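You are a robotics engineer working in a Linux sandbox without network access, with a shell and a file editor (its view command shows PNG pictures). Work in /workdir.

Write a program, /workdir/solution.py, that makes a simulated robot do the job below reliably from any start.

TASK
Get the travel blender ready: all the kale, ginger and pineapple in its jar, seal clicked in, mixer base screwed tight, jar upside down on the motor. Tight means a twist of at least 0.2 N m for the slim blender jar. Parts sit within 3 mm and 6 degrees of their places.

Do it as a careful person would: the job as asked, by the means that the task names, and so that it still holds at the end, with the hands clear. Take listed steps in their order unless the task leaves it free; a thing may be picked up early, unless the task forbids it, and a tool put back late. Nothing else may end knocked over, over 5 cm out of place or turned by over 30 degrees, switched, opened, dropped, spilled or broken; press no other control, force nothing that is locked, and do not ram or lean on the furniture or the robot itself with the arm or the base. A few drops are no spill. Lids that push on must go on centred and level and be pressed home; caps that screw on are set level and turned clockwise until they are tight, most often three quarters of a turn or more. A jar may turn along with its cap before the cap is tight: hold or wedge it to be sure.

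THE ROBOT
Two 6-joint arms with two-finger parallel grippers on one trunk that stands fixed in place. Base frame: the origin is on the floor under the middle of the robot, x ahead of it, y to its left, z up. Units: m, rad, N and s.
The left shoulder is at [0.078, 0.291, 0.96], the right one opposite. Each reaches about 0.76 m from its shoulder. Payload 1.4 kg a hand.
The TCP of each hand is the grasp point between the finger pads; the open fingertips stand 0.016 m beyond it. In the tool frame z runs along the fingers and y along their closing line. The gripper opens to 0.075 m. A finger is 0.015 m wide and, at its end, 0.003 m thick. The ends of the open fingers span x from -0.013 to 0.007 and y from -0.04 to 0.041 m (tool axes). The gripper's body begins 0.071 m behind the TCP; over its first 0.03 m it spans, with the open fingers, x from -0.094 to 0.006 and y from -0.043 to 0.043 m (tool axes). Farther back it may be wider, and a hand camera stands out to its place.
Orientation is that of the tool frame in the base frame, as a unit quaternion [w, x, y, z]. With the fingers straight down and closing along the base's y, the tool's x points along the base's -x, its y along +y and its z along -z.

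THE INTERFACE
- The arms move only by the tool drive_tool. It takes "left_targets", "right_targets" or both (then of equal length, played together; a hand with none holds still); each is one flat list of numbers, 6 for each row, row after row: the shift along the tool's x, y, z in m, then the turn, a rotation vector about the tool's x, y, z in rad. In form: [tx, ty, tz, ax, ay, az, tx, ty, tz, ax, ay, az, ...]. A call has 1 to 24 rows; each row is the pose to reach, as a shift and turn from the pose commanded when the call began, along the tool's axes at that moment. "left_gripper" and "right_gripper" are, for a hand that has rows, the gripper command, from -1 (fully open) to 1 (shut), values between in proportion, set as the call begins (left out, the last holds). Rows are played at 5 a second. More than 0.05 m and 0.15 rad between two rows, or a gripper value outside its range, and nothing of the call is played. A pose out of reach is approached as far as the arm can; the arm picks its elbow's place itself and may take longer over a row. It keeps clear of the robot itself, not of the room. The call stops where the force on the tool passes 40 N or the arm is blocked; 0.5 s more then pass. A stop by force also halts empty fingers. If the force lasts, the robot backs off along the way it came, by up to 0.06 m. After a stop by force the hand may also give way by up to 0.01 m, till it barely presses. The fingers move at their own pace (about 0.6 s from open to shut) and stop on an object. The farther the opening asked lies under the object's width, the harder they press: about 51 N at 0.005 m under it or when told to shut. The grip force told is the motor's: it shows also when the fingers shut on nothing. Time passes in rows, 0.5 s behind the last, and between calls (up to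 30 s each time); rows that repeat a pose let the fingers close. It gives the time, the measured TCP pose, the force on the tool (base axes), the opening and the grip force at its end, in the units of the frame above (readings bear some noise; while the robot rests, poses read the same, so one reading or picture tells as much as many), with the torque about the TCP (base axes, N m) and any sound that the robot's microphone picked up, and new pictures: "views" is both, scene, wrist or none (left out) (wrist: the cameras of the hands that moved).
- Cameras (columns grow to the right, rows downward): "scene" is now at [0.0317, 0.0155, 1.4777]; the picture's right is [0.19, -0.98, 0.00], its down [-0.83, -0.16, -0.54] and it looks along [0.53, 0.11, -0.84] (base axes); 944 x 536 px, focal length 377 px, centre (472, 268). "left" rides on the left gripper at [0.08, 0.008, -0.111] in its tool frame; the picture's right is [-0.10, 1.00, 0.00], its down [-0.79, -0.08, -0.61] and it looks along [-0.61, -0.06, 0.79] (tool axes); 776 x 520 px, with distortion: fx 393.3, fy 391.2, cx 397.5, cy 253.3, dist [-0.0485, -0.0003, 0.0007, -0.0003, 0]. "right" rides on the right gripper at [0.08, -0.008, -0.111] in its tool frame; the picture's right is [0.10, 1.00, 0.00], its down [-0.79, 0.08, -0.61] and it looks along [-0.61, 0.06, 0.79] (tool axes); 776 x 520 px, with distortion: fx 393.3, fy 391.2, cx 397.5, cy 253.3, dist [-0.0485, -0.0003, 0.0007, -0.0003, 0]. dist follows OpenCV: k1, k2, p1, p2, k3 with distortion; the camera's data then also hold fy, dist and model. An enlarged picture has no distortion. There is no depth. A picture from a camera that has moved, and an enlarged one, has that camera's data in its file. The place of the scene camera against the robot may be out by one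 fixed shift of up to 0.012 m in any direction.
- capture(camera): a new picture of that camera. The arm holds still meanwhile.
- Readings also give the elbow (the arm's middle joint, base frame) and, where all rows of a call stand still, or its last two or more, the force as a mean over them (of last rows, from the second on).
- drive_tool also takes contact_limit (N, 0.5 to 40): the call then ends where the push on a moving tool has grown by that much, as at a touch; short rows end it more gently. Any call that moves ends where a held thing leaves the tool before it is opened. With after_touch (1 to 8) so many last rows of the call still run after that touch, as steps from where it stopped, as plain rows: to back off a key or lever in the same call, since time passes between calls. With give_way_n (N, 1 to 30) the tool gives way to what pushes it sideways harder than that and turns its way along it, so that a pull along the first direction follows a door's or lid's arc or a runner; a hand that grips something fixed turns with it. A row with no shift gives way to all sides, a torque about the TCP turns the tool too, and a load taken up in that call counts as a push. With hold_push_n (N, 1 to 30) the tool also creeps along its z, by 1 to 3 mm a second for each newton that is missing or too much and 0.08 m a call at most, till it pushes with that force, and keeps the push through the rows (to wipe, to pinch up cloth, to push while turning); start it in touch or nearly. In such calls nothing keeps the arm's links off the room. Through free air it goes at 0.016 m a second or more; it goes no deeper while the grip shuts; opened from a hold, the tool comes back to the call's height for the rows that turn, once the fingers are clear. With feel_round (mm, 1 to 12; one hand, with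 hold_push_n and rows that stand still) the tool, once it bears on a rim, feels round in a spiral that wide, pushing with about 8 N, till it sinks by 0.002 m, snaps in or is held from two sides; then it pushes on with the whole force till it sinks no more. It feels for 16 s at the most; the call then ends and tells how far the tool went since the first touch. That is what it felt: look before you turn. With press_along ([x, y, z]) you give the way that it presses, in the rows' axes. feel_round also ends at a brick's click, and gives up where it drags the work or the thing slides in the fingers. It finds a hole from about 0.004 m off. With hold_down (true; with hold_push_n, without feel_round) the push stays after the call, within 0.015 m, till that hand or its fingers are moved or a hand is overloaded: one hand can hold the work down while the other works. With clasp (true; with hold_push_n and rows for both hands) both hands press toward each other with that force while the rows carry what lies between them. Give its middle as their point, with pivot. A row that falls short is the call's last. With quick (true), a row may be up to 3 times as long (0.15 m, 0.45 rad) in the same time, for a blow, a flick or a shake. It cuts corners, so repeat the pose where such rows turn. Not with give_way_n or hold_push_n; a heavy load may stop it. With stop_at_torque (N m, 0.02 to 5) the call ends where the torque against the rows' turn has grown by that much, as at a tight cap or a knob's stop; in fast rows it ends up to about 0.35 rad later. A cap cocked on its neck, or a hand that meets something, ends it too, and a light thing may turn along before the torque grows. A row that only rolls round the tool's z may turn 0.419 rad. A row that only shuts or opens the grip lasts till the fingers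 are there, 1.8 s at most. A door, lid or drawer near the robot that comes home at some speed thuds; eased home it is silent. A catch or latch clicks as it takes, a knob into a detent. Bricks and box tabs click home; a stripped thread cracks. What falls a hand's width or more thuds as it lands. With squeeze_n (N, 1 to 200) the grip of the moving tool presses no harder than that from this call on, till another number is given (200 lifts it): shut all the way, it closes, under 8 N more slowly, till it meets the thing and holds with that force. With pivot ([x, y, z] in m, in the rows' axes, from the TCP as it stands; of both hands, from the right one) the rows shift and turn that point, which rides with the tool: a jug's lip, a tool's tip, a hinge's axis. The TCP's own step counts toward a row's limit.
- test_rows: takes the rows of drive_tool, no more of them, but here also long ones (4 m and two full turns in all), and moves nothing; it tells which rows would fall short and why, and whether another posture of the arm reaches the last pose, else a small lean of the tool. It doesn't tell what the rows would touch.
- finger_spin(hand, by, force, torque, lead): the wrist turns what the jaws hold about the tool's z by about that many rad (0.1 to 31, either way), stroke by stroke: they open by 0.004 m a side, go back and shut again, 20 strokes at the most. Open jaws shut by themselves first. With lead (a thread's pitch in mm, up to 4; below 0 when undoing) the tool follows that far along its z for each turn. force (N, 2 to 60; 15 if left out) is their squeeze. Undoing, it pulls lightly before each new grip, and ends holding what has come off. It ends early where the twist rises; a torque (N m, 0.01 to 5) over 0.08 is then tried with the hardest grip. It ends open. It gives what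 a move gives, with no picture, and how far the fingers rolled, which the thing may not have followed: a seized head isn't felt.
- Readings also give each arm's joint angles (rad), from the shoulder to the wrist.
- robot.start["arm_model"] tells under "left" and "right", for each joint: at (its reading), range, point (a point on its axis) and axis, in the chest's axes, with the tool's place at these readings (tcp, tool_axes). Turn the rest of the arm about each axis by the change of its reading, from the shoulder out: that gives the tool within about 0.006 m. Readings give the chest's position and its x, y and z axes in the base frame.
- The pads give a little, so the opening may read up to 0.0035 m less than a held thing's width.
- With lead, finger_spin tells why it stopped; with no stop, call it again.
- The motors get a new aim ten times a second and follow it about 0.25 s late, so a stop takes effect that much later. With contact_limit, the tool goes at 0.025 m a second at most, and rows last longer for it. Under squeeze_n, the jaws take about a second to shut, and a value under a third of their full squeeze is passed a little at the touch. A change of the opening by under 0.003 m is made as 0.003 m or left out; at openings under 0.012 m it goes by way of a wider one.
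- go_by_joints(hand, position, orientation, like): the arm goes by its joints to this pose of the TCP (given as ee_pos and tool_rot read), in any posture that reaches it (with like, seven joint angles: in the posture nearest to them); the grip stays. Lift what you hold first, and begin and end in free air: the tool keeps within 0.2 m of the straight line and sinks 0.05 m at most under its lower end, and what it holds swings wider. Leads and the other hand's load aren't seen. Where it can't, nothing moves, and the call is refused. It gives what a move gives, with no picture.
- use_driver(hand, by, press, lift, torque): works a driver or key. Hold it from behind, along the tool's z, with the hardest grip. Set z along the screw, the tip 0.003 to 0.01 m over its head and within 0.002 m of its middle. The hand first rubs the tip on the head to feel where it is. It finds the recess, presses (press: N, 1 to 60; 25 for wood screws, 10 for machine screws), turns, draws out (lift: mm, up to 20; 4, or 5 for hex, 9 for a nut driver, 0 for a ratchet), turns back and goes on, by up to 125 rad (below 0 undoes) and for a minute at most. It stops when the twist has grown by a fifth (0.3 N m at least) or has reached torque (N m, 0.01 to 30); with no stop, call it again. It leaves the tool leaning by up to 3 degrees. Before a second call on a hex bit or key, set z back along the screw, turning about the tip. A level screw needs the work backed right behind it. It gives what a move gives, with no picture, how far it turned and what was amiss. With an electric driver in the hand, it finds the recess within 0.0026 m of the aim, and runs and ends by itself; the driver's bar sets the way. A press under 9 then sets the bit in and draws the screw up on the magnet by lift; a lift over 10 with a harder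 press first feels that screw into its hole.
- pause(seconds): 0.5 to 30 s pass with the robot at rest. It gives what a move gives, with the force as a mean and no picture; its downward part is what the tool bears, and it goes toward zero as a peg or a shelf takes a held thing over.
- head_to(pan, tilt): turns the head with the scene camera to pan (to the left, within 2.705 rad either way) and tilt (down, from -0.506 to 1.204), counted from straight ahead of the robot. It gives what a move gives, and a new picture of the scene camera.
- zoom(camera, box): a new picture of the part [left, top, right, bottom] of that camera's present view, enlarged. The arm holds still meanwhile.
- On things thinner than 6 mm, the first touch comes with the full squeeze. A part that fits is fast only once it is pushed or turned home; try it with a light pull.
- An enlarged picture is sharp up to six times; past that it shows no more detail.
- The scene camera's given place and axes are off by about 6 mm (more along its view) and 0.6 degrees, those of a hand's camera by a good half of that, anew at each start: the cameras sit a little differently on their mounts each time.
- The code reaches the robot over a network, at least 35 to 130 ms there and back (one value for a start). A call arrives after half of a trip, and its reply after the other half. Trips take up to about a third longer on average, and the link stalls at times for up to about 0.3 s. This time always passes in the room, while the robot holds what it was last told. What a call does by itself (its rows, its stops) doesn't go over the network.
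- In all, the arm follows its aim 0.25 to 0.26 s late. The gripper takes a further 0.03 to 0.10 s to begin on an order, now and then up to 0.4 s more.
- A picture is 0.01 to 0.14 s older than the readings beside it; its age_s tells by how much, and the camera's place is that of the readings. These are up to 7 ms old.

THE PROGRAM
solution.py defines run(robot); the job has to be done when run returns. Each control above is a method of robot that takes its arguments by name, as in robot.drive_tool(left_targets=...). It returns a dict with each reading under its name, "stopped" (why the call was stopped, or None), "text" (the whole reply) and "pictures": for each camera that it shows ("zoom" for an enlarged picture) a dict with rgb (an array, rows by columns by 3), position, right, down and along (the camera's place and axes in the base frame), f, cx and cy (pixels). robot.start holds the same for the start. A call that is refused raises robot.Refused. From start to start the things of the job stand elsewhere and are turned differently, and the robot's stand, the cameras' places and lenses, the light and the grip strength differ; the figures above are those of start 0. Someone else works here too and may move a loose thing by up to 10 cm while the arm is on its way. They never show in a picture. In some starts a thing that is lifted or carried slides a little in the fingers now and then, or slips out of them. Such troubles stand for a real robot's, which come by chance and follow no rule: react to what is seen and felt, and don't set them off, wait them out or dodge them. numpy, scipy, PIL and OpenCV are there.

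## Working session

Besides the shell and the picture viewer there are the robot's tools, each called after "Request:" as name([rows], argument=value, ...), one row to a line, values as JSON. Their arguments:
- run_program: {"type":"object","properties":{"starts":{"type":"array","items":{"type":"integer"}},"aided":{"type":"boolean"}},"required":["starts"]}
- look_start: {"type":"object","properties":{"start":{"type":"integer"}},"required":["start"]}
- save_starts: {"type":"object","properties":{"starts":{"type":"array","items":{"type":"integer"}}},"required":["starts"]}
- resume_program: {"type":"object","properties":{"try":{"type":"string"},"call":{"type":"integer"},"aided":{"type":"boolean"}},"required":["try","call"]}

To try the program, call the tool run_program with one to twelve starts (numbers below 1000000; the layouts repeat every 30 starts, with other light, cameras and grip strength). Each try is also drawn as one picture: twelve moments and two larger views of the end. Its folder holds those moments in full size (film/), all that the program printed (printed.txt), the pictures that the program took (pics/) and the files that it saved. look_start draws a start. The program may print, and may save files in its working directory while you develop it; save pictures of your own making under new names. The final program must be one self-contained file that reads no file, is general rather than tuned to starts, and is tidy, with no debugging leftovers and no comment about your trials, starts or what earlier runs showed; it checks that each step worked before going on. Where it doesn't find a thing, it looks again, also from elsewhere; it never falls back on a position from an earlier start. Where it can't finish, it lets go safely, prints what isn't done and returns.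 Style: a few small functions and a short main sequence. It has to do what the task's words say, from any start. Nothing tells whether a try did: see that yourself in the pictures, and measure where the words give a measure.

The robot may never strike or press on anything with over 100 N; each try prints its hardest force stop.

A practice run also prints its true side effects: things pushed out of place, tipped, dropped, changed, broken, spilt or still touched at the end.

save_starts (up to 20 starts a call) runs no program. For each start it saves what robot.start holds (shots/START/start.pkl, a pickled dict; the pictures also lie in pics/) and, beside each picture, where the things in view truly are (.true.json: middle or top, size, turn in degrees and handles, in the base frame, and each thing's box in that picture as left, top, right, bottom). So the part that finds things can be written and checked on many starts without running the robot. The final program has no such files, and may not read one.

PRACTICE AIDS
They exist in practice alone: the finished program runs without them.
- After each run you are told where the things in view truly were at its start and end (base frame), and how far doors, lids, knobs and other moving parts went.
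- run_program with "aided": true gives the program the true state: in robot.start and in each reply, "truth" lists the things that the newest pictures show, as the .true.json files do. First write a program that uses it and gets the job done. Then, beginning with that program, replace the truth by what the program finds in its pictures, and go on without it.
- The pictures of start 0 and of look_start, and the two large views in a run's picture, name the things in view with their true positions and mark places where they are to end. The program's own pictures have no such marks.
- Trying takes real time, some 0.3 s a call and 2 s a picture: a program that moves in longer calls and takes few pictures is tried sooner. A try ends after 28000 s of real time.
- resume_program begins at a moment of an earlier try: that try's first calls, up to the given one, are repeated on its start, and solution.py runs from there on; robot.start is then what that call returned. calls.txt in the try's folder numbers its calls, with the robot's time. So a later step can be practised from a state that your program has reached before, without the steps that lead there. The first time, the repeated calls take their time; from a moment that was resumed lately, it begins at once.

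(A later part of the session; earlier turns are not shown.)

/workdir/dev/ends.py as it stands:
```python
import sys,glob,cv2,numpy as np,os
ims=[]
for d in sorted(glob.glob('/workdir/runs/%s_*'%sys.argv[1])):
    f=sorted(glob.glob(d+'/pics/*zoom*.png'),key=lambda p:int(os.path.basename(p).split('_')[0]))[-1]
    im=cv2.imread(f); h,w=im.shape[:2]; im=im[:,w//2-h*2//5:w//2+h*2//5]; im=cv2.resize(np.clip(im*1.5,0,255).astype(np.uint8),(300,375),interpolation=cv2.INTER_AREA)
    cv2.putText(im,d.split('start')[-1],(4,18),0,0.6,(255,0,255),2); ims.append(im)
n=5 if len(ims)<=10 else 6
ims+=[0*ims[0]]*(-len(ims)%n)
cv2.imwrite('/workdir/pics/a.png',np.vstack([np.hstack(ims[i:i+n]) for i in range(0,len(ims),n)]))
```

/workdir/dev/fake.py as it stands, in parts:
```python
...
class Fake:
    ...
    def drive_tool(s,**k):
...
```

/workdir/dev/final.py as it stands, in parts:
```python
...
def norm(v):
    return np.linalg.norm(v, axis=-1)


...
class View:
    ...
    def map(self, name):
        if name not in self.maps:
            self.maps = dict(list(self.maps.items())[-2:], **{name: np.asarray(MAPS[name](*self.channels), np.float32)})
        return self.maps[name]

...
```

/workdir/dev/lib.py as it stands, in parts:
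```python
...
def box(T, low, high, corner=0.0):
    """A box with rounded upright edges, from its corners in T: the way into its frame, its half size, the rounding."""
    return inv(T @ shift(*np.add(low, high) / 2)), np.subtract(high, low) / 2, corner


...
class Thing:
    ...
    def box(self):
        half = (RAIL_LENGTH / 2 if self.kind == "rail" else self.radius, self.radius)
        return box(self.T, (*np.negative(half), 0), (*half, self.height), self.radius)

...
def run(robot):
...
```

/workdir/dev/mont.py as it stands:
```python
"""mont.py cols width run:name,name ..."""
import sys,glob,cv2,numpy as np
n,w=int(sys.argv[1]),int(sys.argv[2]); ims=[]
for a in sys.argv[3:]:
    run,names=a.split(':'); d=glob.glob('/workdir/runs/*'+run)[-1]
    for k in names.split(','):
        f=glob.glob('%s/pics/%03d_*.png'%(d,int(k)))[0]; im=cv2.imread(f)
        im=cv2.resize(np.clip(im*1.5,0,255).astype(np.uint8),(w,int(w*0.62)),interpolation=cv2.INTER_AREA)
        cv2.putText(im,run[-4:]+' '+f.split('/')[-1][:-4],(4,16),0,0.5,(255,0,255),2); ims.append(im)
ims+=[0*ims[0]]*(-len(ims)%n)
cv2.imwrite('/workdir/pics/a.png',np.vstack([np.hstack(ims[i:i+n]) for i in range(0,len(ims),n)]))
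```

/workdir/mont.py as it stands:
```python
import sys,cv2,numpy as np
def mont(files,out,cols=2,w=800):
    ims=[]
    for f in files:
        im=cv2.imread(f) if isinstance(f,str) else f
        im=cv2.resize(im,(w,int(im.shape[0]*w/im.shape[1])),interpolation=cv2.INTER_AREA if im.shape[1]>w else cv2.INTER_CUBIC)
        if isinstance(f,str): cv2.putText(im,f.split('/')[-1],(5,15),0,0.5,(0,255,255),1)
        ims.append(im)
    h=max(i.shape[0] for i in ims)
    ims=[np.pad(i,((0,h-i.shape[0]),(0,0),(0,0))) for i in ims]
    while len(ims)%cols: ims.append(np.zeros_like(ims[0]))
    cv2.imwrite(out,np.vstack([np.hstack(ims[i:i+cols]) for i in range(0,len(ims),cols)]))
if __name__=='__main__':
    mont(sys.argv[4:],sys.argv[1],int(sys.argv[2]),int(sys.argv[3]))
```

View /workdir/pics/a.png

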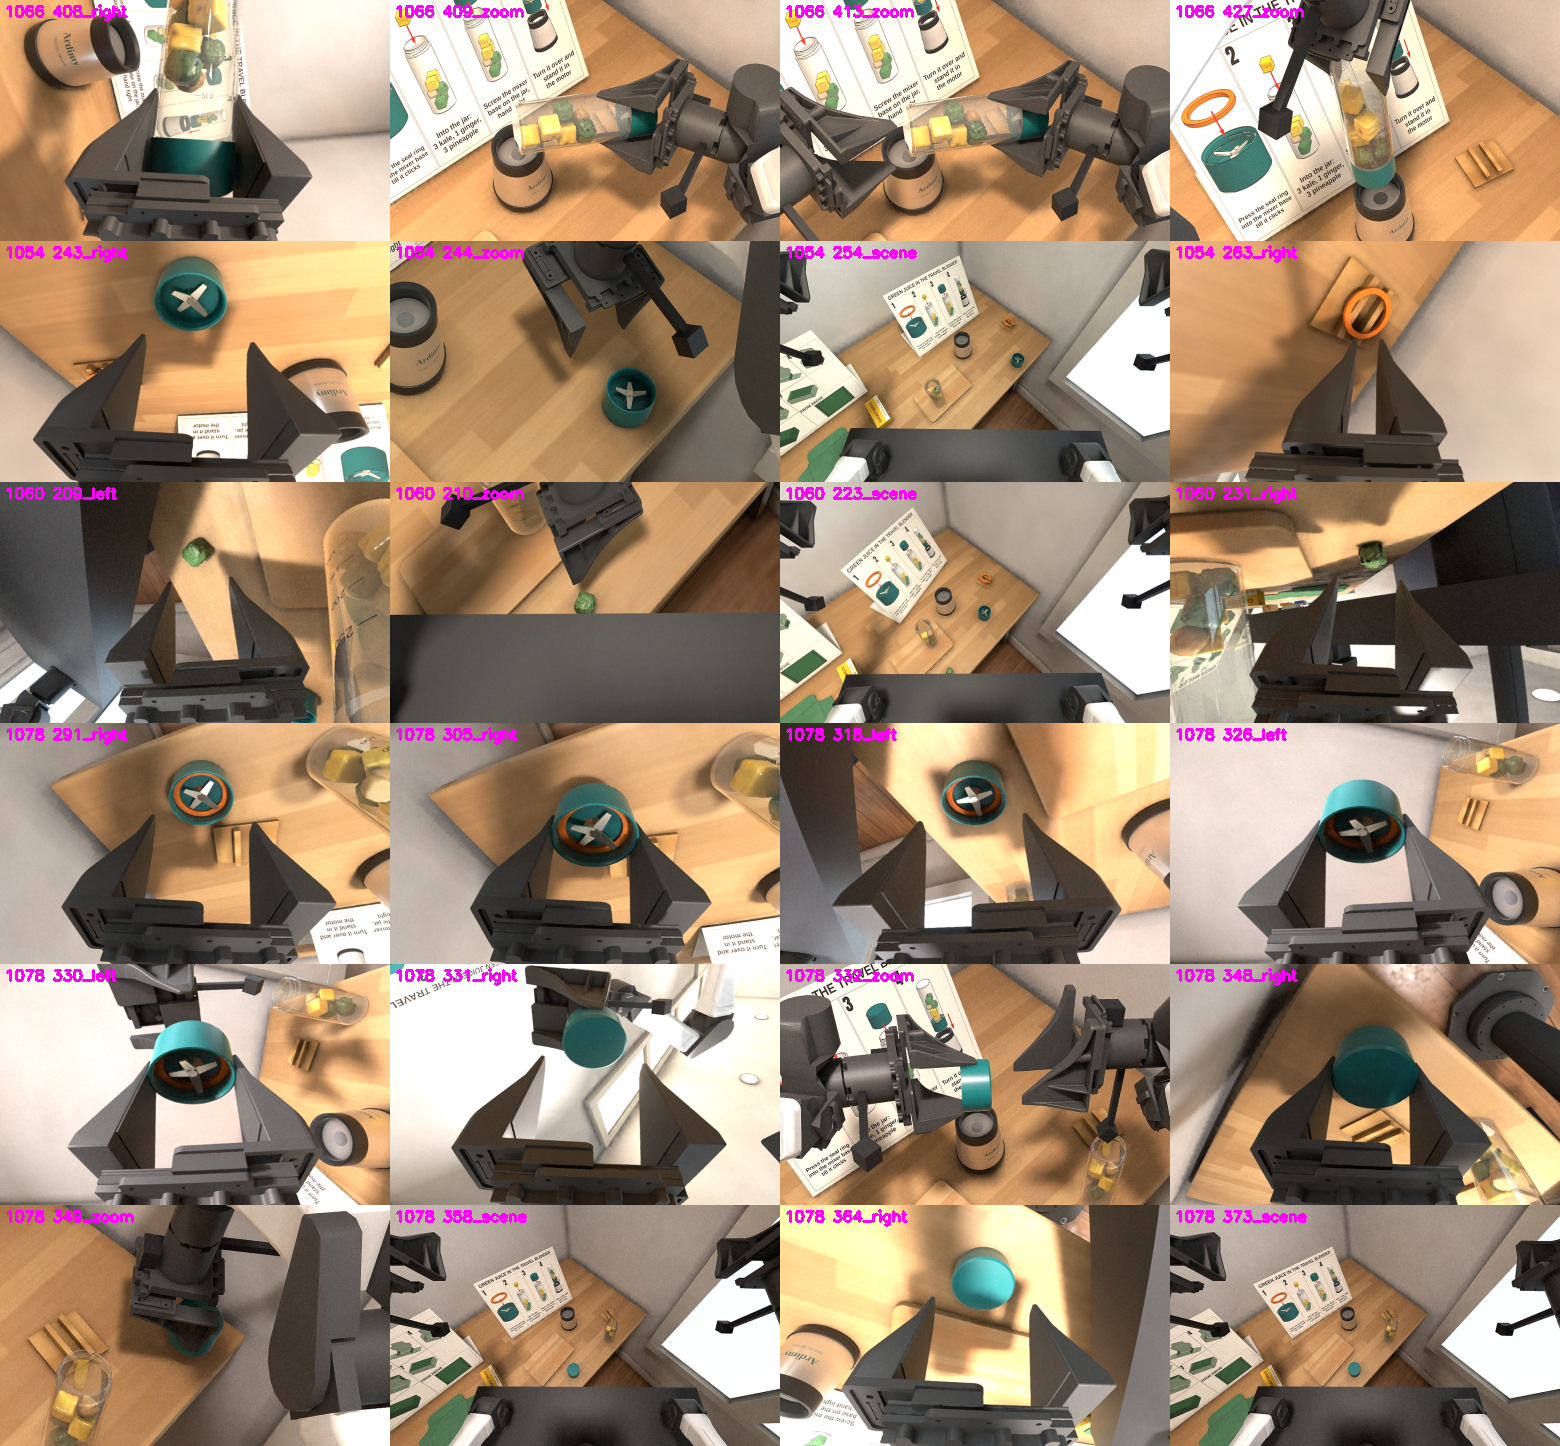

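```bash
cd /workdir/runs; python3 - <<'EOF'
import cv2,numpy as np,glob
def L(run,n,box,w=520,h=330):
    im=cv2.imread(glob.glob('/workdir/runs/*%s/pics/%03d_*.png'%(run,n))[0]); H,W=im.shape[:2]
    im=im[int(box[1]*H):int(box[3]*H),int(box[0]*W):int(box[2]*W)]
    im=cv2.resize(np.clip(im*1.5,0,255).astype(np.uint8),(w,h),interpolation=cv2.INTER_CUBIC); cv2.putText(im,'%s %d'%(run[-4:],n),(4,16),0,0.55,(255,0,255),2); return im
a=[L('080_start1066',409,(.28,.3,.72,.75)),L('080_start1054',236,(.35,.3,.7,.7)),L('080_start1054',254,(.35,.3,.7,.7))]
b=[L('080_start1066',408,(.3,0,.75,.5)),L('079_start1029',236,(.3,.3,.65,.7)),L('079_start1029',253,(.3,.3,.65,.7))]
cv2.imwrite('/workdir/pics/a.png',np.vstack([np.hstack(a),np.hstack(b)]))
EOF
```

```text
(no output)
```

View /workdir/pics/a.png

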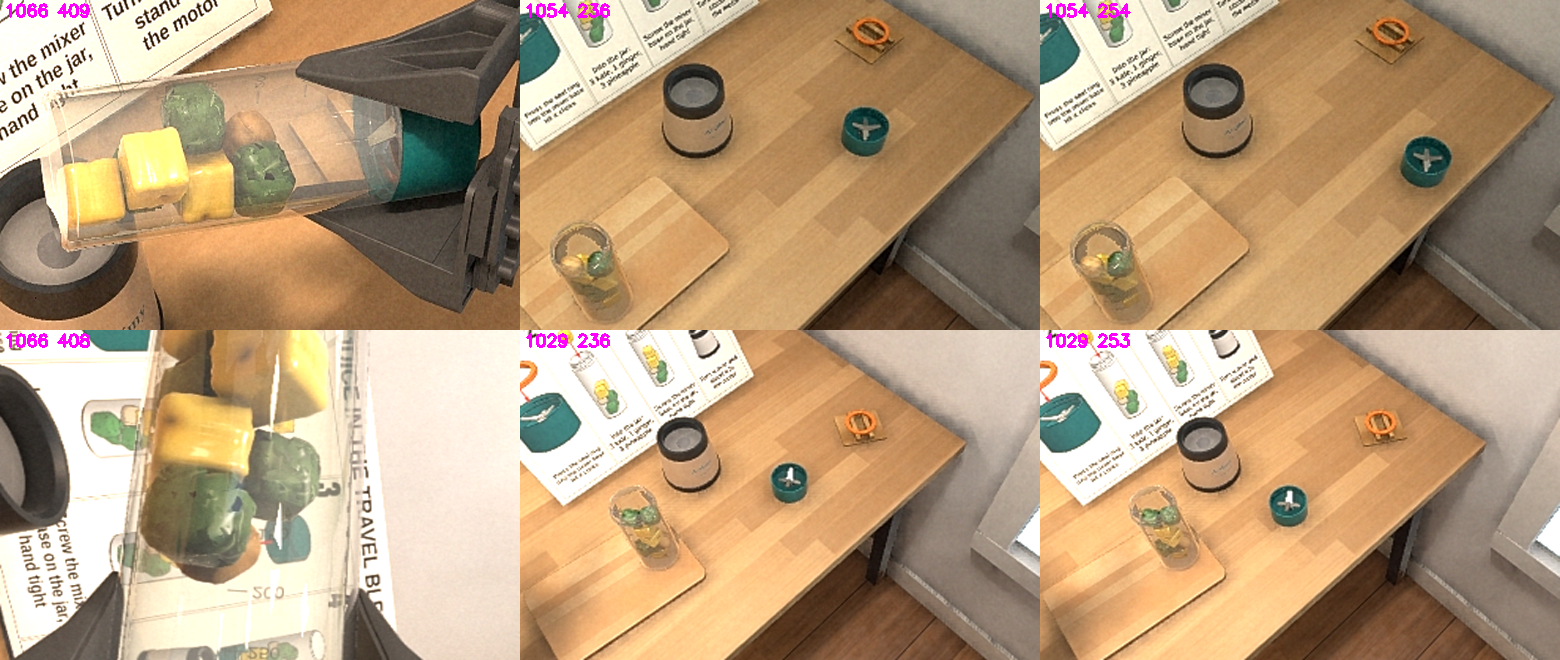

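Request:
run_program(starts=[1082,1085,1088,1091,1094,1097,1100,1103,1106,1109])

```text
start 1082: the program ran to its end; ended at 689 s after 411 calls; force stops 0; side effects: none; picture: runs/081_start1082/film.png
truly, at the start (base frame, m): small mixer base middle [0.399, 0.115, 0.758], turned 58.0 degrees; pineapple cube middle [0.462, 0.303, 0.752], turned -144.0 degrees; pineapple cube middle [0.395, -0.006, 0.752], turned 71.0 degrees; pineapple cube middle [0.634, 0.114, 0.752], turned 177.0 degrees; ginger nub middle [0.555, -0.002, 0.751], turned 91.0 degrees; kale wad middle [0.264, 0.431, 0.752], turned -174.0 degrees; kale wad middle [0.272, 0.086, 0.752], turned 51.0 degrees; kale wad middle [0.376, 0.338, 0.752], turned -30.0 degrees; seal ring middle [0.532, -0.086, 0.757], turned -38.0 degrees; slim blender jar middle [0.597, 0.055, 0.817], turned 122.0 degrees; small chopping board middle [0.304, 0.255, 0.746], turned -45.0 degrees; travel blender motor middle [0.513, 0.173, 0.791], turned -45.0 degrees; drying rest middle [0.532, -0.086, 0.747], turned -38.0 degrees
truly, at the end (base frame, m): small mixer base middle [0.512, 0.173, 0.84], turned -41.0 degrees; pineapple cube middle [0.513, 0.163, 0.902], turned 149.0 degrees; pineapple cube middle [0.515, 0.187, 0.89], turned 75.0 degrees; pineapple cube middle [0.513, 0.181, 0.865], turned 16.0 degrees; ginger nub middle [0.497, 0.168, 0.883], turned -3.0 degrees; kale wad middle [0.5, 0.179, 0.938], turned -104.0 degrees; kale wad middle [0.526, 0.172, 0.924], turned -99.0 degrees; kale wad middle [0.501, 0.183, 0.915], turned 62.0 degrees; seal ring middle [0.512, 0.173, 0.842], turned -117.0 degrees; slim blender jar middle [0.512, 0.173, 0.922], turned 74.0 degrees
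truly, parts that move: green mailer right back ear turns from 90 (shut) to 0 (open) degrees: 0 at the start, 0 to 0 on the way, 0 at the end; green mailer right lid wing turns from 90 (shut) to 0 (open) degrees: 0 at the start, 0 to 0 on the way, 0 at the end; green mailer lid turns from 90 (shut) to 0 (open) degrees: -0 at the start, -0 to -0 on the way, -0 at the end; green mailer tuck flap turns from 90 (shut) to 0 (open) degrees: 0 at the start, 0 to 0 on the way, 0 at the end; green mailer right inner wall turns from 90 (shut) to 0 (open) degrees: 0 at the start, 0 to 0 on the way, 0 at the end; green mailer right wall top turns from 90 (shut) to 0 (open) degrees: 0 at the start, 0 to 0 on the way, 0 at the end; green mailer right outer wall turns from 90 (shut) to 0 (open) degrees: 0 at the start, 0 to 0 on the way, 0 at the end

start 1085: the program ran to its end; ended at 717 s after 451 calls; force stops 0; side effects: none; picture: runs/081_start1085/film.png
truly, at the start (base frame, m): small mixer base middle [0.55, -0.031, 0.758], turned -137.0 degrees; pineapple cube middle [0.269, 0.375, 0.752], turned 65.0 degrees; pineapple cube middle [0.319, 0.184, 0.764], turned -54.0 degrees; pineapple cube middle [0.457, 0.048, 0.752], turned 149.0 degrees; ginger nub middle [0.472, -0.05, 0.751], turned -136.0 degrees; kale wad middle [0.482, 0.284, 0.752], turned -81.0 degrees; kale wad middle [0.438, 0.33, 0.752], turned 24.0 degrees; kale wad middle [0.291, 0.1, 0.752], turned -99.0 degrees; seal ring middle [0.569, -0.161, 0.757], turned -24.0 degrees; slim blender jar middle [0.65, -0.015, 0.817], turned 130.0 degrees; small chopping board middle [0.348, 0.212, 0.746], turned -47.0 degrees; travel blender motor middle [0.548, 0.138, 0.791], turned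 -45.0 degrees; ginger shot pack middle [0.244, 0.477, 0.758], turned 43.0 degrees
truly, at the end (base frame, m): small mixer base middle [0.548, 0.139, 0.84], turned -84.0 degrees; pineapple cube middle [0.548, 0.149, 0.936], turned 34.0 degrees; pineapple cube middle [0.541, 0.148, 0.911], turned -33.0 degrees; pineapple cube middle [0.559, 0.136, 0.866], turned 87.0 degrees; ginger nub middle [0.537, 0.149, 0.868], turned 65.0 degrees; kale wad middle [0.556, 0.151, 0.889], turned 135.0 degrees; kale wad middle [0.561, 0.133, 0.91], turned -102.0 degrees; kale wad middle [0.536, 0.134, 0.885], turned 124.0 degrees; seal ring middle [0.548, 0.139, 0.842], turned 71.0 degrees; slim blender jar middle [0.548, 0.139, 0.922], turned -21.0 degrees
truly, parts that move: green mailer right lid wing turns from 90 (shut) to 0 (open) degrees: 0 at the start, 0 to 0 on the way, 0 at the end; green mailer back wall turns from 90 (shut) to 0 (open) degrees: -0 at the start, -0 to -0 on the way, -0 at the end; green mailer lid turns from 90 (shut) to 0 (open) degrees: -0 at the start, -0 to -0 on the way, -0 at the end; green mailer right inner wall turns from 90 (shut) to 0 (open) degrees: 0 at the start, 0 to 0 on the way, 0 at the end; green mailer tuck flap turns from 90 (shut) to 0 (open) degrees: 0 at the start, 0 to 0 on the way, 0 at the end

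start 1088: the program ran to its end; ended at 840 s after 493 calls; force stops 0; side effects: none; picture: runs/081_start1088/film.png
truly, at the start (base frame, m): small mixer base middle [0.496, 0.317, 0.758], turned 173.0 degrees; pineapple cube middle [0.247, 0.262, 0.764], turned -69.0 degrees; pineapple cube middle [0.291, 0.086, 0.752], turned 70.0 degrees; pineapple cube middle [0.392, -0.012, 0.752], turned -41.0 degrees; ginger nub middle [0.528, 0.015, 0.751], turned 43.0 degrees; kale wad middle [0.245, 0.426, 0.752], turned 100.0 degrees; kale wad middle [0.394, 0.326, 0.752], turned -92.0 degrees; kale wad middle [0.363, 0.245, 0.764], turned -68.0 degrees; seal ring middle [0.689, -0.046, 0.757], turned -12.0 degrees; slim blender jar middle [0.614, 0.207, 0.817], turned 135.0 degrees; small chopping board middle [0.313, 0.241, 0.746], turned -48.0 degrees; travel blender motor middle [0.513, 0.173, 0.791], turned -45.0 degrees; ginger shot pack middle [0.209, 0.513, 0.758], turned 43.0 degrees; green mailer right back ear middle [0.07, 0.512, 0.741], turned to 0.0 degrees (shut 90.0, open 0.0); leaflet middle [0.684, 0.361, 0.873], turned -44.0 degrees; green mailer right lid wing middle [0.115, 0.576, 0.741], turned to 0.0 degrees (shut 90.0, open 0.0)
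truly, at the end (base frame, m): small mixer base middle [0.514, 0.172, 0.84], turned 10.0 degrees; pineapple cube middle [0.508, 0.182, 0.935], turned 35.0 degrees; pineapple cube middle [0.518, 0.165, 0.87], turned -69.0 degrees; pineapple cube middle [0.512, 0.182, 0.887], turned 81.0 degrees; ginger nub middle [0.514, 0.185, 0.86], turned 101.0 degrees; kale wad middle [0.516, 0.16, 0.93], turned 48.0 degrees; kale wad middle [0.526, 0.174, 0.911], turned 106.0 degrees; kale wad middle [0.501, 0.167, 0.908], turned 104.0 degrees; seal ring middle [0.514, 0.172, 0.842], turned -137.0 degrees; slim blender jar middle [0.514, 0.172, 0.922], turned 17.0 degrees
truly, parts that move: green mailer right back ear turns from 90 (shut) to 0 (open) degrees: 0 at the start, 0 to 0 on the way, 0 at the end; green mailer right lid wing turns from 90 (shut) to 0 (open) degrees: 0 at the start, 0 to 0 on the way, 0 at the end; green mailer back wall turns from 90 (shut) to 0 (open) degrees: -0 at the start, -0 to -0 on the way, -0 at the end; green mailer lid turns from 90 (shut) to 0 (open) degrees: -0 at the start, -0 to -0 on the way, -0 at the end; green mailer right inner wall turns from 90 (shut) to 0 (open) degrees: 0 at the start, 0 to 0 on the way, 0 at the end; green mailer right wall top turns from 90 (shut) to 0 (open) degrees: 0 at the start, 0 to 0 on the way, 0 at the end
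Trying again: the left hand lost its hold.
Trying again: the left hand lost its hold.

start 1091: the program ran to its end; ended at 710 s after 427 calls; force stops 0; side effects: none; picture: runs/081_start1091/film.png
truly, at the start (base frame, m): small mixer base middle [0.569, -0.154, 0.758], turned -177.0 degrees; pineapple cube middle [0.262, 0.125, 0.764], turned -59.0 degrees; pineapple cube middle [0.326, -0.074, 0.752], turned -77.0 degrees; pineapple cube middle [0.556, 0.136, 0.752], turned -165.0 degrees; ginger nub middle [0.443, -0.104, 0.751], turned 2.0 degrees; kale wad middle [0.366, 0.276, 0.752], turned 26.0 degrees; kale wad middle [0.46, -0.049, 0.752], turned -83.0 degrees; kale wad middle [0.501, 0.179, 0.752], turned 108.0 degrees; seal ring middle [0.592, -0.291, 0.757], turned -61.0 degrees; slim blender jar middle [0.726, -0.049, 0.817], turned 114.0 degrees; ginger shot pack middle [0.279, 0.371, 0.758], turned 43.0 degrees; green mailer right lid wing middle [0.186, 0.435, 0.741], turned to 0.0 degrees (shut 90.0, open 0.0); leaflet middle [0.293, 0.674, 0.873], turned -45.0 degrees; green mailer tuck flap middle [0.169, 0.55, 0.741], turned to 0.0 degrees (shut 90.0, open 0.0); green mailer lid middle [0.118, 0.5, 0.741], turned to -0.0 degrees (shut 90.0, open 0.0); green mailer back wall middle [0.066, 0.447, 0.741], turned to -0.0 degrees (shut 90.0, open 0.0)
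truly, at the end (base frame, m): small mixer base middle [0.584, 0.032, 0.84], turned -176.0 degrees; pineapple cube middle [0.591, 0.038, 0.868], turned 24.0 degrees; pineapple cube middle [0.592, 0.023, 0.923], turned 37.0 degrees; pineapple cube middle [0.579, 0.043, 0.893], turned -143.0 degrees; ginger nub middle [0.601, 0.035, 0.905], turned 84.0 degrees; kale wad middle [0.573, 0.036, 0.94], turned 42.0 degrees; kale wad middle [0.589, 0.018, 0.887], turned -143.0 degrees; kale wad middle [0.573, 0.04, 0.917], turned -121.0 degrees; seal ring middle [0.584, 0.032, 0.842], turned 150.0 degrees; slim blender jar middle [0.584, 0.032, 0.922], turned -132.0 degrees
truly, parts that move: green mailer right lid wing turns from 90 (shut) to 0 (open) degrees: 0 at the start, 0 to 0 on the way, 0 at the end; green mailer tuck flap turns from 90 (shut) to 0 (open) degrees: 0 at the start, 0 to 0 on the way, 0 at the end; green mailer lid turns from 90 (shut) to 0 (open) degrees: -0 at the start, -0 to -0 on the way, -0 at the end; green mailer back wall turns from 90 (shut) to 0 (open) degrees: -0 at the start, -0 to -0 on the way, -0 at the end; green mailer right inner wall turns from 90 (shut) to 0 (open) degrees: 0 at the start, 0 to 0 on the way, 0 at the end; green mailer right wall top turns from 90 (shut) to 0 (open) degrees: 0 at the start, 0 to 0 on the way, 0 at the end; green mailer right outer wall turns from 90 (shut) to 0 (open) degrees: 0 at the start, 0 to 0 on the way, 0 at the end; green mailer right front ear turns from 90 (shut) to 0 (open) degrees: -0 at the start, -0 to -0 on the way, -0 at the end
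Trying again: the left hand lost its hold.

start 1094: the program ran to its end; ended at 743 s after 434 calls; force stops 0; side effects: none; picture: runs/081_start1094/film.png
truly, at the start (base frame, m): small mixer base middle [0.477, -0.05, 0.758], turned 128.0 degrees; pineapple cube middle [0.409, 0.091, 0.752], turned 14.0 degrees; pineapple cube middle [0.5, 0.293, 0.752], turned -158.0 degrees; pineapple cube middle [0.35, 0.208, 0.764], turned -50.0 degrees; ginger nub middle [0.547, 0.076, 0.751], turned -48.0 degrees; kale wad middle [0.366, 0.435, 0.752], turned 23.0 degrees; kale wad middle [0.289, 0.144, 0.752], turned 44.0 degrees; kale wad middle [0.478, 0.128, 0.752], turned -48.0 degrees; seal ring middle [0.676, 0.003, 0.757], turned -47.0 degrees; slim blender jar middle [0.684, 0.135, 0.817], turned 140.0 degrees; small chopping board middle [0.329, 0.274, 0.746], turned -45.0 degrees; travel blender motor middle [0.548, 0.209, 0.791], turned -45.0 degrees; ginger shot pack middle [0.244, 0.548, 0.758], turned 43.0 degrees; green mailer right outer wall middle [0.056, 0.49, 0.741], turned to 0.0 degrees (shut 90.0, open 0.0); green mailer right back ear middle [0.105, 0.547, 0.741], turned to 0.0 degrees (shut 90.0, open 0.0)
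truly, at the end (base frame, m): small mixer base middle [0.548, 0.209, 0.84], turned 94.0 degrees; pineapple cube middle [0.537, 0.215, 0.922], turned -107.0 degrees; pineapple cube middle [0.54, 0.217, 0.899], turned 70.0 degrees; pineapple cube middle [0.536, 0.214, 0.946], turned -116.0 degrees; ginger nub middle [0.544, 0.224, 0.878], turned 28.0 degrees; kale wad middle [0.558, 0.213, 0.863], turned -30.0 degrees; kale wad middle [0.557, 0.202, 0.937], turned 60.0 degrees; kale wad middle [0.537, 0.201, 0.869], turned 134.0 degrees; seal ring middle [0.548, 0.209, 0.842], turned 1.0 degrees; slim blender jar middle [0.548, 0.209, 0.922], turned -77.0 degrees
truly, parts that move: green mailer right outer wall turns from 90 (shut) to 0 (open) degrees: 0 at the start, 0 to 0 on the way, 0 at the end; green mailer right back ear turns from 90 (shut) to 0 (open) degrees: 0 at the start, 0 to 0 on the way, 0 at the end; green mailer right lid wing turns from 90 (shut) to 0 (open) degrees: 0 at the start, 0 to 0 on the way, 0 at the end; green mailer right inner wall turns from 90 (shut) to 0 (open) degrees: 0 at the start, 0 to 0 on the way, 0 at the end; green mailer right wall top turns from 90 (shut) to 0 (open) degrees: 0 at the start, 0 to 0 on the way, 0 at the end
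Trying again: the left hand lost its hold.

start 1097: the program ran to its end; ended at 619 s after 400 calls; force stops 0; side effects: none; picture: runs/081_start1097/film.png
truly, at the start (base frame, m): small mixer base middle [0.409, -0.065, 0.758], turned -115.0 degrees; pineapple cube middle [0.344, 0.013, 0.752], turned 177.0 degrees; pineapple cube middle [0.298, 0.231, 0.764], turned -51.0 degrees; pineapple cube middle [0.397, 0.342, 0.752], turned 132.0 degrees; ginger nub middle [0.519, 0.018, 0.751], turned 67.0 degrees; kale wad middle [0.257, 0.13, 0.752], turned 155.0 degrees; kale wad middle [0.328, 0.302, 0.764], turned -52.0 degrees; kale wad middle [0.467, 0.271, 0.752], turned -70.0 degrees; seal ring middle [0.652, -0.155, 0.757], turned -18.0 degrees; slim blender jar middle [0.655, 0.005, 0.817], turned 145.0 degrees; small chopping board middle [0.326, 0.26, 0.746], turned -44.0 degrees; travel blender motor middle [0.548, 0.138, 0.791], turned -45.0 degrees; ginger shot pack middle [0.244, 0.477, 0.758], turned 43.0 degrees
truly, at the end (base frame, m): small mixer base middle [0.548, 0.139, 0.84], turned -148.0 degrees; pineapple cube middle [0.555, 0.13, 0.867], turned 37.0 degrees; pineapple cube middle [0.56, 0.136, 0.922], turned 85.0 degrees; pineapple cube middle [0.537, 0.142, 0.904], turned 90.0 degrees; ginger nub middle [0.548, 0.152, 0.86], turned -34.0 degrees; kale wad middle [0.562, 0.14, 0.899], turned -80.0 degrees; kale wad middle [0.535, 0.14, 0.928], turned -127.0 degrees; kale wad middle [0.542, 0.151, 0.882], turned -59.0 degrees; seal ring middle [0.548, 0.139, 0.842], turned -133.0 degrees; slim blender jar middle [0.548, 0.139, 0.922], turned -107.0 degrees
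truly, parts that move: green mailer right lid wing turns from 90 (shut) to 0 (open) degrees: 0 at the start, 0 to 0 on the way, 0 at the end; green mailer back wall turns from 90 (shut) to 0 (open) degrees: -0 at the start, -0 to -0 on the way, -0 at the end; green mailer right inner wall turns from 90 (shut) to 0 (open) degrees: 0 at the start, 0 to 0 on the way, 0 at the end; green mailer lid turns from 90 (shut) to 0 (open) degrees: -0 at the start, -0 to -0 on the way, -0 at the end; green mailer tuck flap turns from 90 (shut) to 0 (open) degrees: 0 at the start, 0 to 0 on the way, 0 at the end; green mailer right back ear turns from 90 (shut) to 0 (open) degrees: 0 at the start, 0 to 0 on the way, 0 at the end; green mailer right wall top turns from 90 (shut) to 0 (open) degrees: 0 at the start, 0 to 0 on the way, 0 at the end; green mailer right outer wall turns from 90 (shut) to 0 (open) degrees: 0 at the start, 0 to 0 on the way, 0 at the end

start 1100: the program ran to its end; ended at 709 s after 425 calls; force stops 0; side effects: none; picture: runs/081_start1100/film.png
truly, at the start (base frame, m): small mixer base middle [0.703, -0.267, 0.758], turned 24.0 degrees; pineapple cube middle [0.323, -0.047, 0.752], turned 144.0 degrees; pineapple cube middle [0.44, -0.041, 0.752], turned 160.0 degrees; pineapple cube middle [0.45, 0.034, 0.752], turned 27.0 degrees; ginger nub middle [0.502, -0.113, 0.751], turned -52.0 degrees; kale wad middle [0.455, 0.25, 0.752], turned -110.0 degrees; kale wad middle [0.313, 0.221, 0.764], turned -52.0 degrees; kale wad middle [0.501, 0.193, 0.752], turned 109.0 degrees; seal ring middle [0.581, -0.222, 0.757], turned -54.0 degrees; slim blender jar middle [0.663, -0.048, 0.817], turned 157.0 degrees; small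 chopping board middle [0.311, 0.179, 0.746], turned -44.0 degrees; travel blender motor middle [0.548, 0.067, 0.791], turned -45.0 degrees; ginger shot pack middle [0.244, 0.407, 0.758], turned 43.0 degrees; drying rest middle [0.581, -0.222, 0.747], turned -54.0 degrees
truly, at the end (base frame, m): small mixer base middle [0.548, 0.068, 0.84], turned -141.0 degrees; pineapple cube middle [0.56, 0.07, 0.935], turned -63.0 degrees; pineapple cube middle [0.536, 0.068, 0.888], turned 76.0 degrees; pineapple cube middle [0.551, 0.076, 0.867], turned -135.0 degrees; ginger nub middle [0.559, 0.057, 0.884], turned 53.0 degrees; kale wad middle [0.561, 0.068, 0.906], turned -36.0 degrees; kale wad middle [0.535, 0.07, 0.943], turned 125.0 degrees; kale wad middle [0.54, 0.078, 0.919], turned 89.0 degrees; seal ring middle [0.548, 0.068, 0.842], turned 121.0 degrees; slim blender jar middle [0.548, 0.068, 0.922], turned -51.0 degrees
truly, parts that move: green mailer lid turns from 90 (shut) to 0 (open) degrees: -0 at the start, -0 to -0 on the way, -0 at the end; green mailer tuck flap turns from 90 (shut) to 0 (open) degrees: 0 at the start, 0 to 0 on the way, 0 at the end; green mailer right inner wall turns from 90 (shut) to 0 (open) degrees: 0 at the start, 0 to 0 on the way, 0 at the end; green mailer right back ear turns from 90 (shut) to 0 (open) degrees: 0 at the start, 0 to 0 on the way, 0 at the end; green mailer right lid wing turns from 90 (shut) to 0 (open) degrees: 0 at the start, 0 to 0 on the way, 0 at the end; green mailer right wall top turns from 90 (shut) to 0 (open) degrees: 0 at the start, 0 to 0 on the way, 0 at the end; green mailer right outer wall turns from 90 (shut) to 0 (open) degrees: 0 at the start, 0 to 0 on the way, 0 at the end

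start 1103: the program ran to its end; ended at 748 s after 442 calls; force stops 0; side effects: none; picture: runs/081_start1103/film.png
truly, at the start (base frame, m): small mixer base middle [0.474, -0.094, 0.758], turned -157.0 degrees; pineapple cube middle [0.472, 0.092, 0.752], turned -92.0 degrees; pineapple cube middle [0.354, -0.014, 0.752], turned 161.0 degrees; pineapple cube middle [0.284, 0.056, 0.752], turned 123.0 degrees; ginger nub middle [0.39, -0.062, 0.751], turned 145.0 degrees; kale wad middle [0.262, 0.152, 0.752], turned -68.0 degrees; kale wad middle [0.408, 0.063, 0.752], turned 135.0 degrees; kale wad middle [0.432, 0.292, 0.752], turned 53.0 degrees; seal ring middle [0.565, 0.045, 0.757], turned -61.0 degrees; slim blender jar middle [0.656, 0.124, 0.817], turned 158.0 degrees; small chopping board middle [0.304, 0.255, 0.746], turned -45.0 degrees; travel blender motor middle [0.513, 0.173, 0.791], turned -45.0 degrees; drying rest middle [0.565, 0.045, 0.747], turned -61.0 degrees; ginger shot pack middle [0.209, 0.513, 0.758], turned 43.0 degrees
truly, at the end (base frame, m): small mixer base middle [0.514, 0.173, 0.84], turned 61.0 degrees; pineapple cube middle [0.507, 0.166, 0.867], turned 91.0 degrees; pineapple cube middle [0.508, 0.182, 0.892], turned -63.0 degrees; pineapple cube middle [0.505, 0.18, 0.93], turned 66.0 degrees; ginger nub middle [0.499, 0.171, 0.909], turned 150.0 degrees; kale wad middle [0.521, 0.161, 0.934], turned 37.0 degrees; kale wad middle [0.524, 0.183, 0.87], turned -49.0 degrees; kale wad middle [0.528, 0.177, 0.912], turned 16.0 degrees; seal ring middle [0.514, 0.173, 0.842], turned 124.0 degrees; slim blender jar middle [0.514, 0.173, 0.922], turned -24.0 degrees
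truly, parts that move: green mailer right back ear turns from 90 (shut) to 0 (open) degrees: 0 at the start, 0 to 0 on the way, 0 at the end; green mailer right lid wing turns from 90 (shut) to 0 (open) degrees: 0 at the start, 0 to 0 on the way, 0 at the end; green mailer right inner wall turns from 90 (shut) to 0 (open) degrees: 0 at the start, 0 to 0 on the way, 0 at the end; green mailer right wall top turns from 90 (shut) to 0 (open) degrees: 0 at the start, 0 to 0 on the way, 0 at the end
Trying again: the left hand lost its hold.

start 1106: the program ran to its end; ended at 706 s after 419 calls; force stops 0; side effects: none; picture: runs/081_start1106/film.png
truly, at the start (base frame, m): small mixer base middle [0.692, 0.146, 0.758], turned 64.0 degrees; pineapple cube middle [0.305, 0.065, 0.752], turned 24.0 degrees; pineapple cube middle [0.35, -0.023, 0.752], turned 44.0 degrees; pineapple cube middle [0.4, -0.072, 0.752], turned 151.0 degrees; ginger nub middle [0.22, 0.175, 0.751], turned -63.0 degrees; kale wad middle [0.419, 0.086, 0.752], turned -33.0 degrees; kale wad middle [0.424, 0.304, 0.752], turned -117.0 degrees; kale wad middle [0.223, 0.394, 0.752], turned -126.0 degrees; seal ring middle [0.64, -0.069, 0.757], turned -46.0 degrees; slim blender jar middle [0.575, 0.047, 0.817], turned 114.0 degrees; small chopping board middle [0.304, 0.255, 0.746], turned -45.0 degrees; travel blender motor middle [0.513, 0.173, 0.791], turned -45.0 degrees; leaflet middle [0.712, 0.369, 0.873], turned -47.0 degrees
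truly, at the end (base frame, m): small mixer base middle [0.513, 0.174, 0.84], turned -119.0 degrees; pineapple cube middle [0.52, 0.183, 0.923], turned -49.0 degrees; pineapple cube middle [0.515, 0.185, 0.896], turned -66.0 degrees; pineapple cube middle [0.518, 0.165, 0.883], turned -95.0 degrees; ginger nub middle [0.526, 0.163, 0.936], turned -101.0 degrees; kale wad middle [0.515, 0.181, 0.865], turned -22.0 degrees; kale wad middle [0.501, 0.165, 0.908], turned 135.0 degrees; kale wad middle [0.499, 0.175, 0.938], turned 165.0 degrees; seal ring middle [0.513, 0.174, 0.842], turned 63.0 degrees; slim blender jar middle [0.513, 0.174, 0.922], turned 6.0 degrees
truly, parts that move: green mailer right back ear turns from 90 (shut) to 0 (open) degrees: 0 at the start, 0 to 0 on the way, 0 at the end; green mailer right lid wing turns from 90 (shut) to 0 (open) degrees: 0 at the start, 0 to 0 on the way, 0 at the end; green mailer back wall turns from 90 (shut) to 0 (open) degrees: -0 at the start, -0 to -0 on the way, -0 at the end; green mailer lid turns from 90 (shut) to 0 (open) degrees: -0 at the start, -0 to -0 on the way, -0 at the end; green mailer right inner wall turns from 90 (shut) to 0 (open) degrees: 0 at the start, 0 to 0 on the way, 0 at the end; green mailer tuck flap turns from 90 (shut) to 0 (open) degrees: 0 at the start, 0 to 0 on the way, 0 at the end; green mailer right wall top turns from 90 (shut) to 0 (open) degrees: 0 at the start, 0 to 0 on the way, 0 at the end; green mailer right outer wall turns from 90 (shut) to 0 (open) degrees: 0 at the start, 0 to 0 on the way, 0 at the end

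start 1109: the program ran to its end; ended at 723 s after 445 calls; force stops 0; side effects: none; picture: runs/081_start1109/film.png
truly, at the start (base frame, m): small mixer base middle [0.206, 0.079, 0.758], turned -164.0 degrees; pineapple cube middle [0.381, 0.308, 0.752], turned 75.0 degrees; pineapple cube middle [0.38, -0.064, 0.752], turned 9.0 degrees; pineapple cube middle [0.304, -0.041, 0.752], turned 110.0 degrees; ginger nub middle [0.421, -0.13, 0.751], turned -24.0 degrees; kale wad middle [0.244, 0.339, 0.752], turned 142.0 degrees; kale wad middle [0.441, 0.244, 0.752], turned 124.0 degrees; kale wad middle [0.408, 0.016, 0.752], turned -155.0 degrees; seal ring middle [0.622, -0.186, 0.757], turned -49.0 degrees; slim blender jar middle [0.646, -0.024, 0.817], turned 102.0 degrees; small chopping board middle [0.304, 0.184, 0.746], turned -45.0 degrees; travel blender motor middle [0.513, 0.103, 0.791], turned -45.0 degrees; ginger shot pack middle [0.209, 0.442, 0.758], turned 43.0 degrees; leaflet middle [0.595, 0.4, 0.873], turned -57.0 degrees
truly, at the end (base frame, m): small mixer base middle [0.514, 0.103, 0.84], turned 103.0 degrees; pineapple cube middle [0.501, 0.107, 0.91], turned -19.0 degrees; pineapple cube middle [0.522, 0.098, 0.883], turned 113.0 degrees; pineapple cube middle [0.522, 0.098, 0.916], turned -19.0 degrees; ginger nub middle [0.525, 0.116, 0.9], turned 123.0 degrees; kale wad middle [0.517, 0.117, 0.938], turned 96.0 degrees; kale wad middle [0.499, 0.104, 0.887], turned -122.0 degrees; kale wad middle [0.517, 0.109, 0.863], turned -83.0 degrees; seal ring middle [0.514, 0.103, 0.842], turned 3.0 degrees; slim blender jar middle [0.514, 0.103, 0.922], turned 59.0 degrees
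truly, parts that move: green mailer right lid wing turns from 90 (shut) to 0 (open) degrees: 0 at the start, 0 to 0 on the way, 0 at the end; green mailer back wall turns from 90 (shut) to 0 (open) degrees: -0 at the start, -0 to -0 on the way, -0 at the end; green mailer lid turns from 90 (shut) to 0 (open) degrees: -0 at the start, -0 to -0 on the way, -0 at the end; green mailer tuck flap turns from 90 (shut) to 0 (open) degrees: 0 at the start, 0 to 0 on the way, 0 at the end; green mailer right inner wall turns from 90 (shut) to 0 (open) degrees: 0 at the start, 0 to 0 on the way, 0 at the end; green mailer right wall top turns from 90 (shut) to 0 (open) degrees: 0 at the start, 0 to 0 on the way, 0 at the end; green mailer right outer wall turns from 90 (shut) to 0 (open) degrees: 0 at the start, 0 to 0 on the way, 0 at the end; green mailer right back ear turns from 90 (shut) to 0 (open) degrees: 0 at the start, 0 to 0 on the way, 0 at the end
Trying again: the right hand lost its hold.
```

```bash
cd /workdir/runs; python3 /workdir/dev/ends.py 081; python3 - <<'EOF'
import cv2
im=cv2.imread('/workdir/pics/a.png'); cv2.imwrite('/workdir/pics/b.png',cv2.resize(im,None,fx=.8,fy=.8,interpolation=cv2.INTER_AREA))
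EOF
for s in 1088 1091 1094 1103 1109; do echo $s; grep -n pause 081_start$s/calls.txt | cut -d: -f1 | tr '\n' ' '; echo;  ls 081_start$s/pics | grep png | sed 's/.png//' | awk -F_ '$1>60 && $2!="zoom" {printf "%s%s ",$1,substr($2,1,1)}'; echo; done
```

```text
1088
45 174 194 244 318 435 
065r 069r 073l 078l 092s 100l 107l 117l 125l 132l 141l 151l 161l 171r 184r 196l 207s 214l 228s 235l 245l 253l 263l 269s 275r 278s 286r 291l 312l 314l 323l 325l 336l 338l 341l 357s 364l 373l 385r 397r 400r 401l 415r 423l 480s 486r 495r 498r 499l 512l 514l 527l 
1091
45 177 207 281 380 
065r 083s 091l 100l 109r 117r 125r 137r 145l 153l 163r 174r 182l 191l 199l 209s 216l 224l 231s 237r 240s 247r 267s 275r 277r 285r 287r 298r 300r 303r 319s 326r 336r 340r 341l 356r 368l 423s 429r 438r 441r 442l 454l 456l 
1094
45 114 226 296 388 
065l 083s 091l 102l 109l 119l 127l 141s 149l 158l 165l 175l 185l 193l 204l 211l 219s 226l 232l 243l 249s 256l 261s 267r 281s 289l 291l 301l 303l 314l 316l 320l 335s 341r 350r 354r 355l 368r 378l 432s 438r 450r 453r 454l 465l 467l 
1103
45 207 273 370 407 
065l 086s 094l 101l 109l 116l 127l 138l 146l 156r 163r 171r 183r 196l 205l 213l 221l 229s 236l 241s 249l 251l 265l 267l 278r 280r 291r 294r 297r 312s 319r 328r 332r 333l 346r 357l 414s 420r 433r 437r 438l 453s 459r 464l 472l 474l 
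1109
45 209 279 294 397 
065l 082s 090l 098l 108l 118l 128r 136r 150l 164l 174r 186r 195r 204r 212l 224l 231s 237r 240s 247l 263s 271r 273r 281r 283r 295l 297l 300l 316s 323r 332s 339r 350r 354r 355l 370r 377l 440s 446r 457r 460r 461l 472l 474l 
```

View /workdir/pics/b.png

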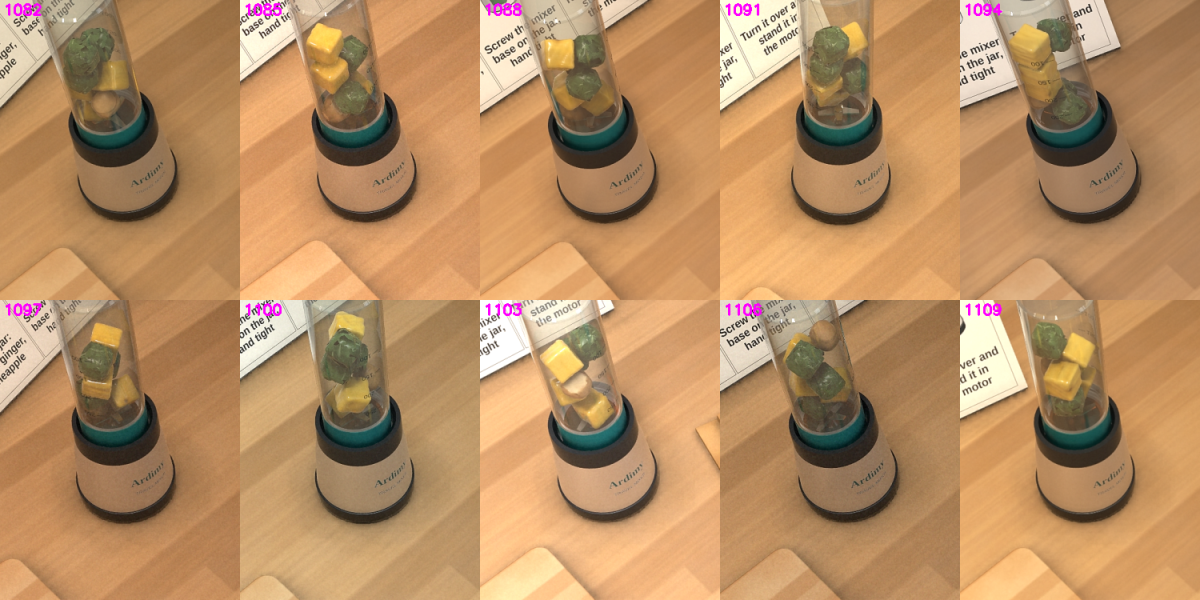

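```bash
cd /workdir/runs; python3 /workdir/dev/mont.py 4 330 081_start1088:196,207,214,228 081_start1091:199,209,216 081_start1094:127,141 081_start1103:439,453,459 081_start1109:323,332 079_start1026:243,256
```

```text
(no output)
```

View /workdir/pics/a.png

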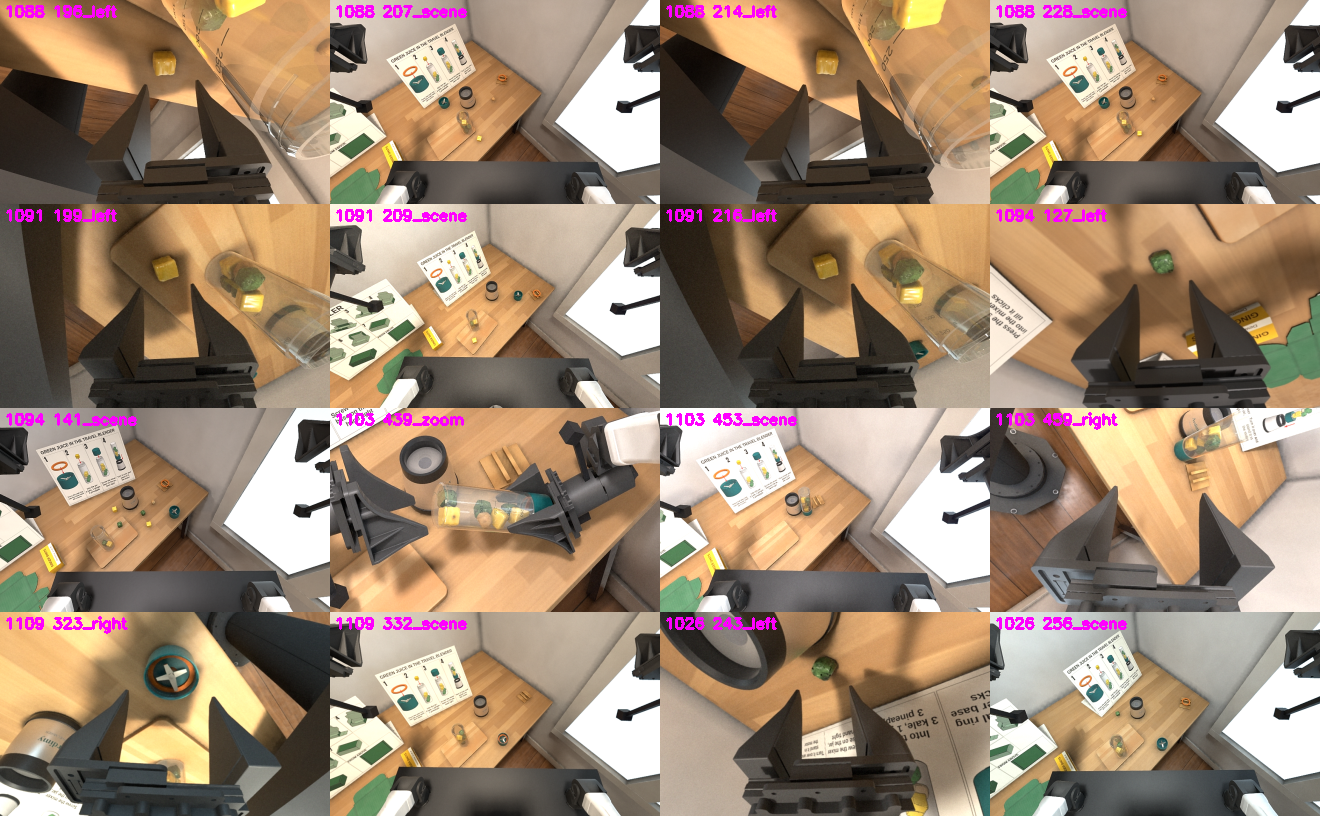

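```bash
cd /workdir/runs; sed -n '388,409p' 081_start1103/calls.txt | awk '{printf "%s:%s(%.1f) ",$1,substr($4,1,4),$2}'; echo; cp /workdir/solution.py /workdir/dev/final_30of30.py; md5sum /workdir/solution.py /workdir/dev/final.py 081_start1103/solution.py; cat > /tmp/diag.py <<'EOF'
import numpy as np
from scipy.spatial.transform import Rotation as Ro
def run(robot):
    s=robot.start
    hand=max(('left','right'),key=lambda h:s[h+'_finger_force'])
    def show(label,r):
        t={}
        for cam in ('scene',hand):
            p=robot.capture(camera=cam)
            t.update({u['name']:u for u in p.get('truth',[])})
        q=r[hand+'_tool_rot']; R=Ro.from_quat([*q[1:],q[0]]).as_matrix(); P=np.array(r[hand+'_ee_pos'])
        out=''
        if 'slim blender jar' in t and 'small mixer base' in t:
            j,b=(np.array(t[k]['centre']) for k in ('slim blender jar','small mixer base'))
            out='jar in tool %s axis %s'%((R.T@(j-P)*1000).round(0),(R.T@(b-j)/np.linalg.norm(b-j)).round(2))
        print(label,'t=%.1f'%r['time'],'down',(-R[2]).round(2),'open',r[hand+'_opening'],'ff',r[hand+'_finger_force'],out,r.get('stopped'))
        return R
    R=show('start',s)
    for k in range(2):
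        R=show('pause',robot.pause(seconds=3))
    for k in range(3):
        for v in ([0.03,0,0],[-0.03,0,0],[0,0,0.03],[0,0,-0.03]):
            d=R.T@np.array(v)
            r=robot.drive_tool(**{hand+'_targets':[*map(float,d),0,0,0]})
            R=show('jerk',r)
            if r['stopped']: return
EOF
cp /tmp/diag.py /workdir/solution.py
```

```text
388:driv(627.1) 389:driv(628.3) 390:driv(635.0) 391:capt(635.0) 392:zoom(636.6) 393:driv(641.7) 394:capt(641.7) 395:capt(643.0) 396:zoom(643.2) 397:driv(645.9) 398:driv(647.1) 399:driv(647.9) 400:driv(648.7) 401:driv(650.1) 402:driv(651.1) 403:driv(653.3) 404:driv(658.8) 405:driv(660.3) 406:driv(663.1) 407:paus(664.7) 408:driv(665.7) 409:driv(669.4) 
47666a634929df39f64fd0bc45281fbd  /workdir/solution.py
47666a634929df39f64fd0bc45281fbd  /workdir/dev/final.py
47666a634929df39f64fd0bc45281fbd  081_start1103/solution.py
```

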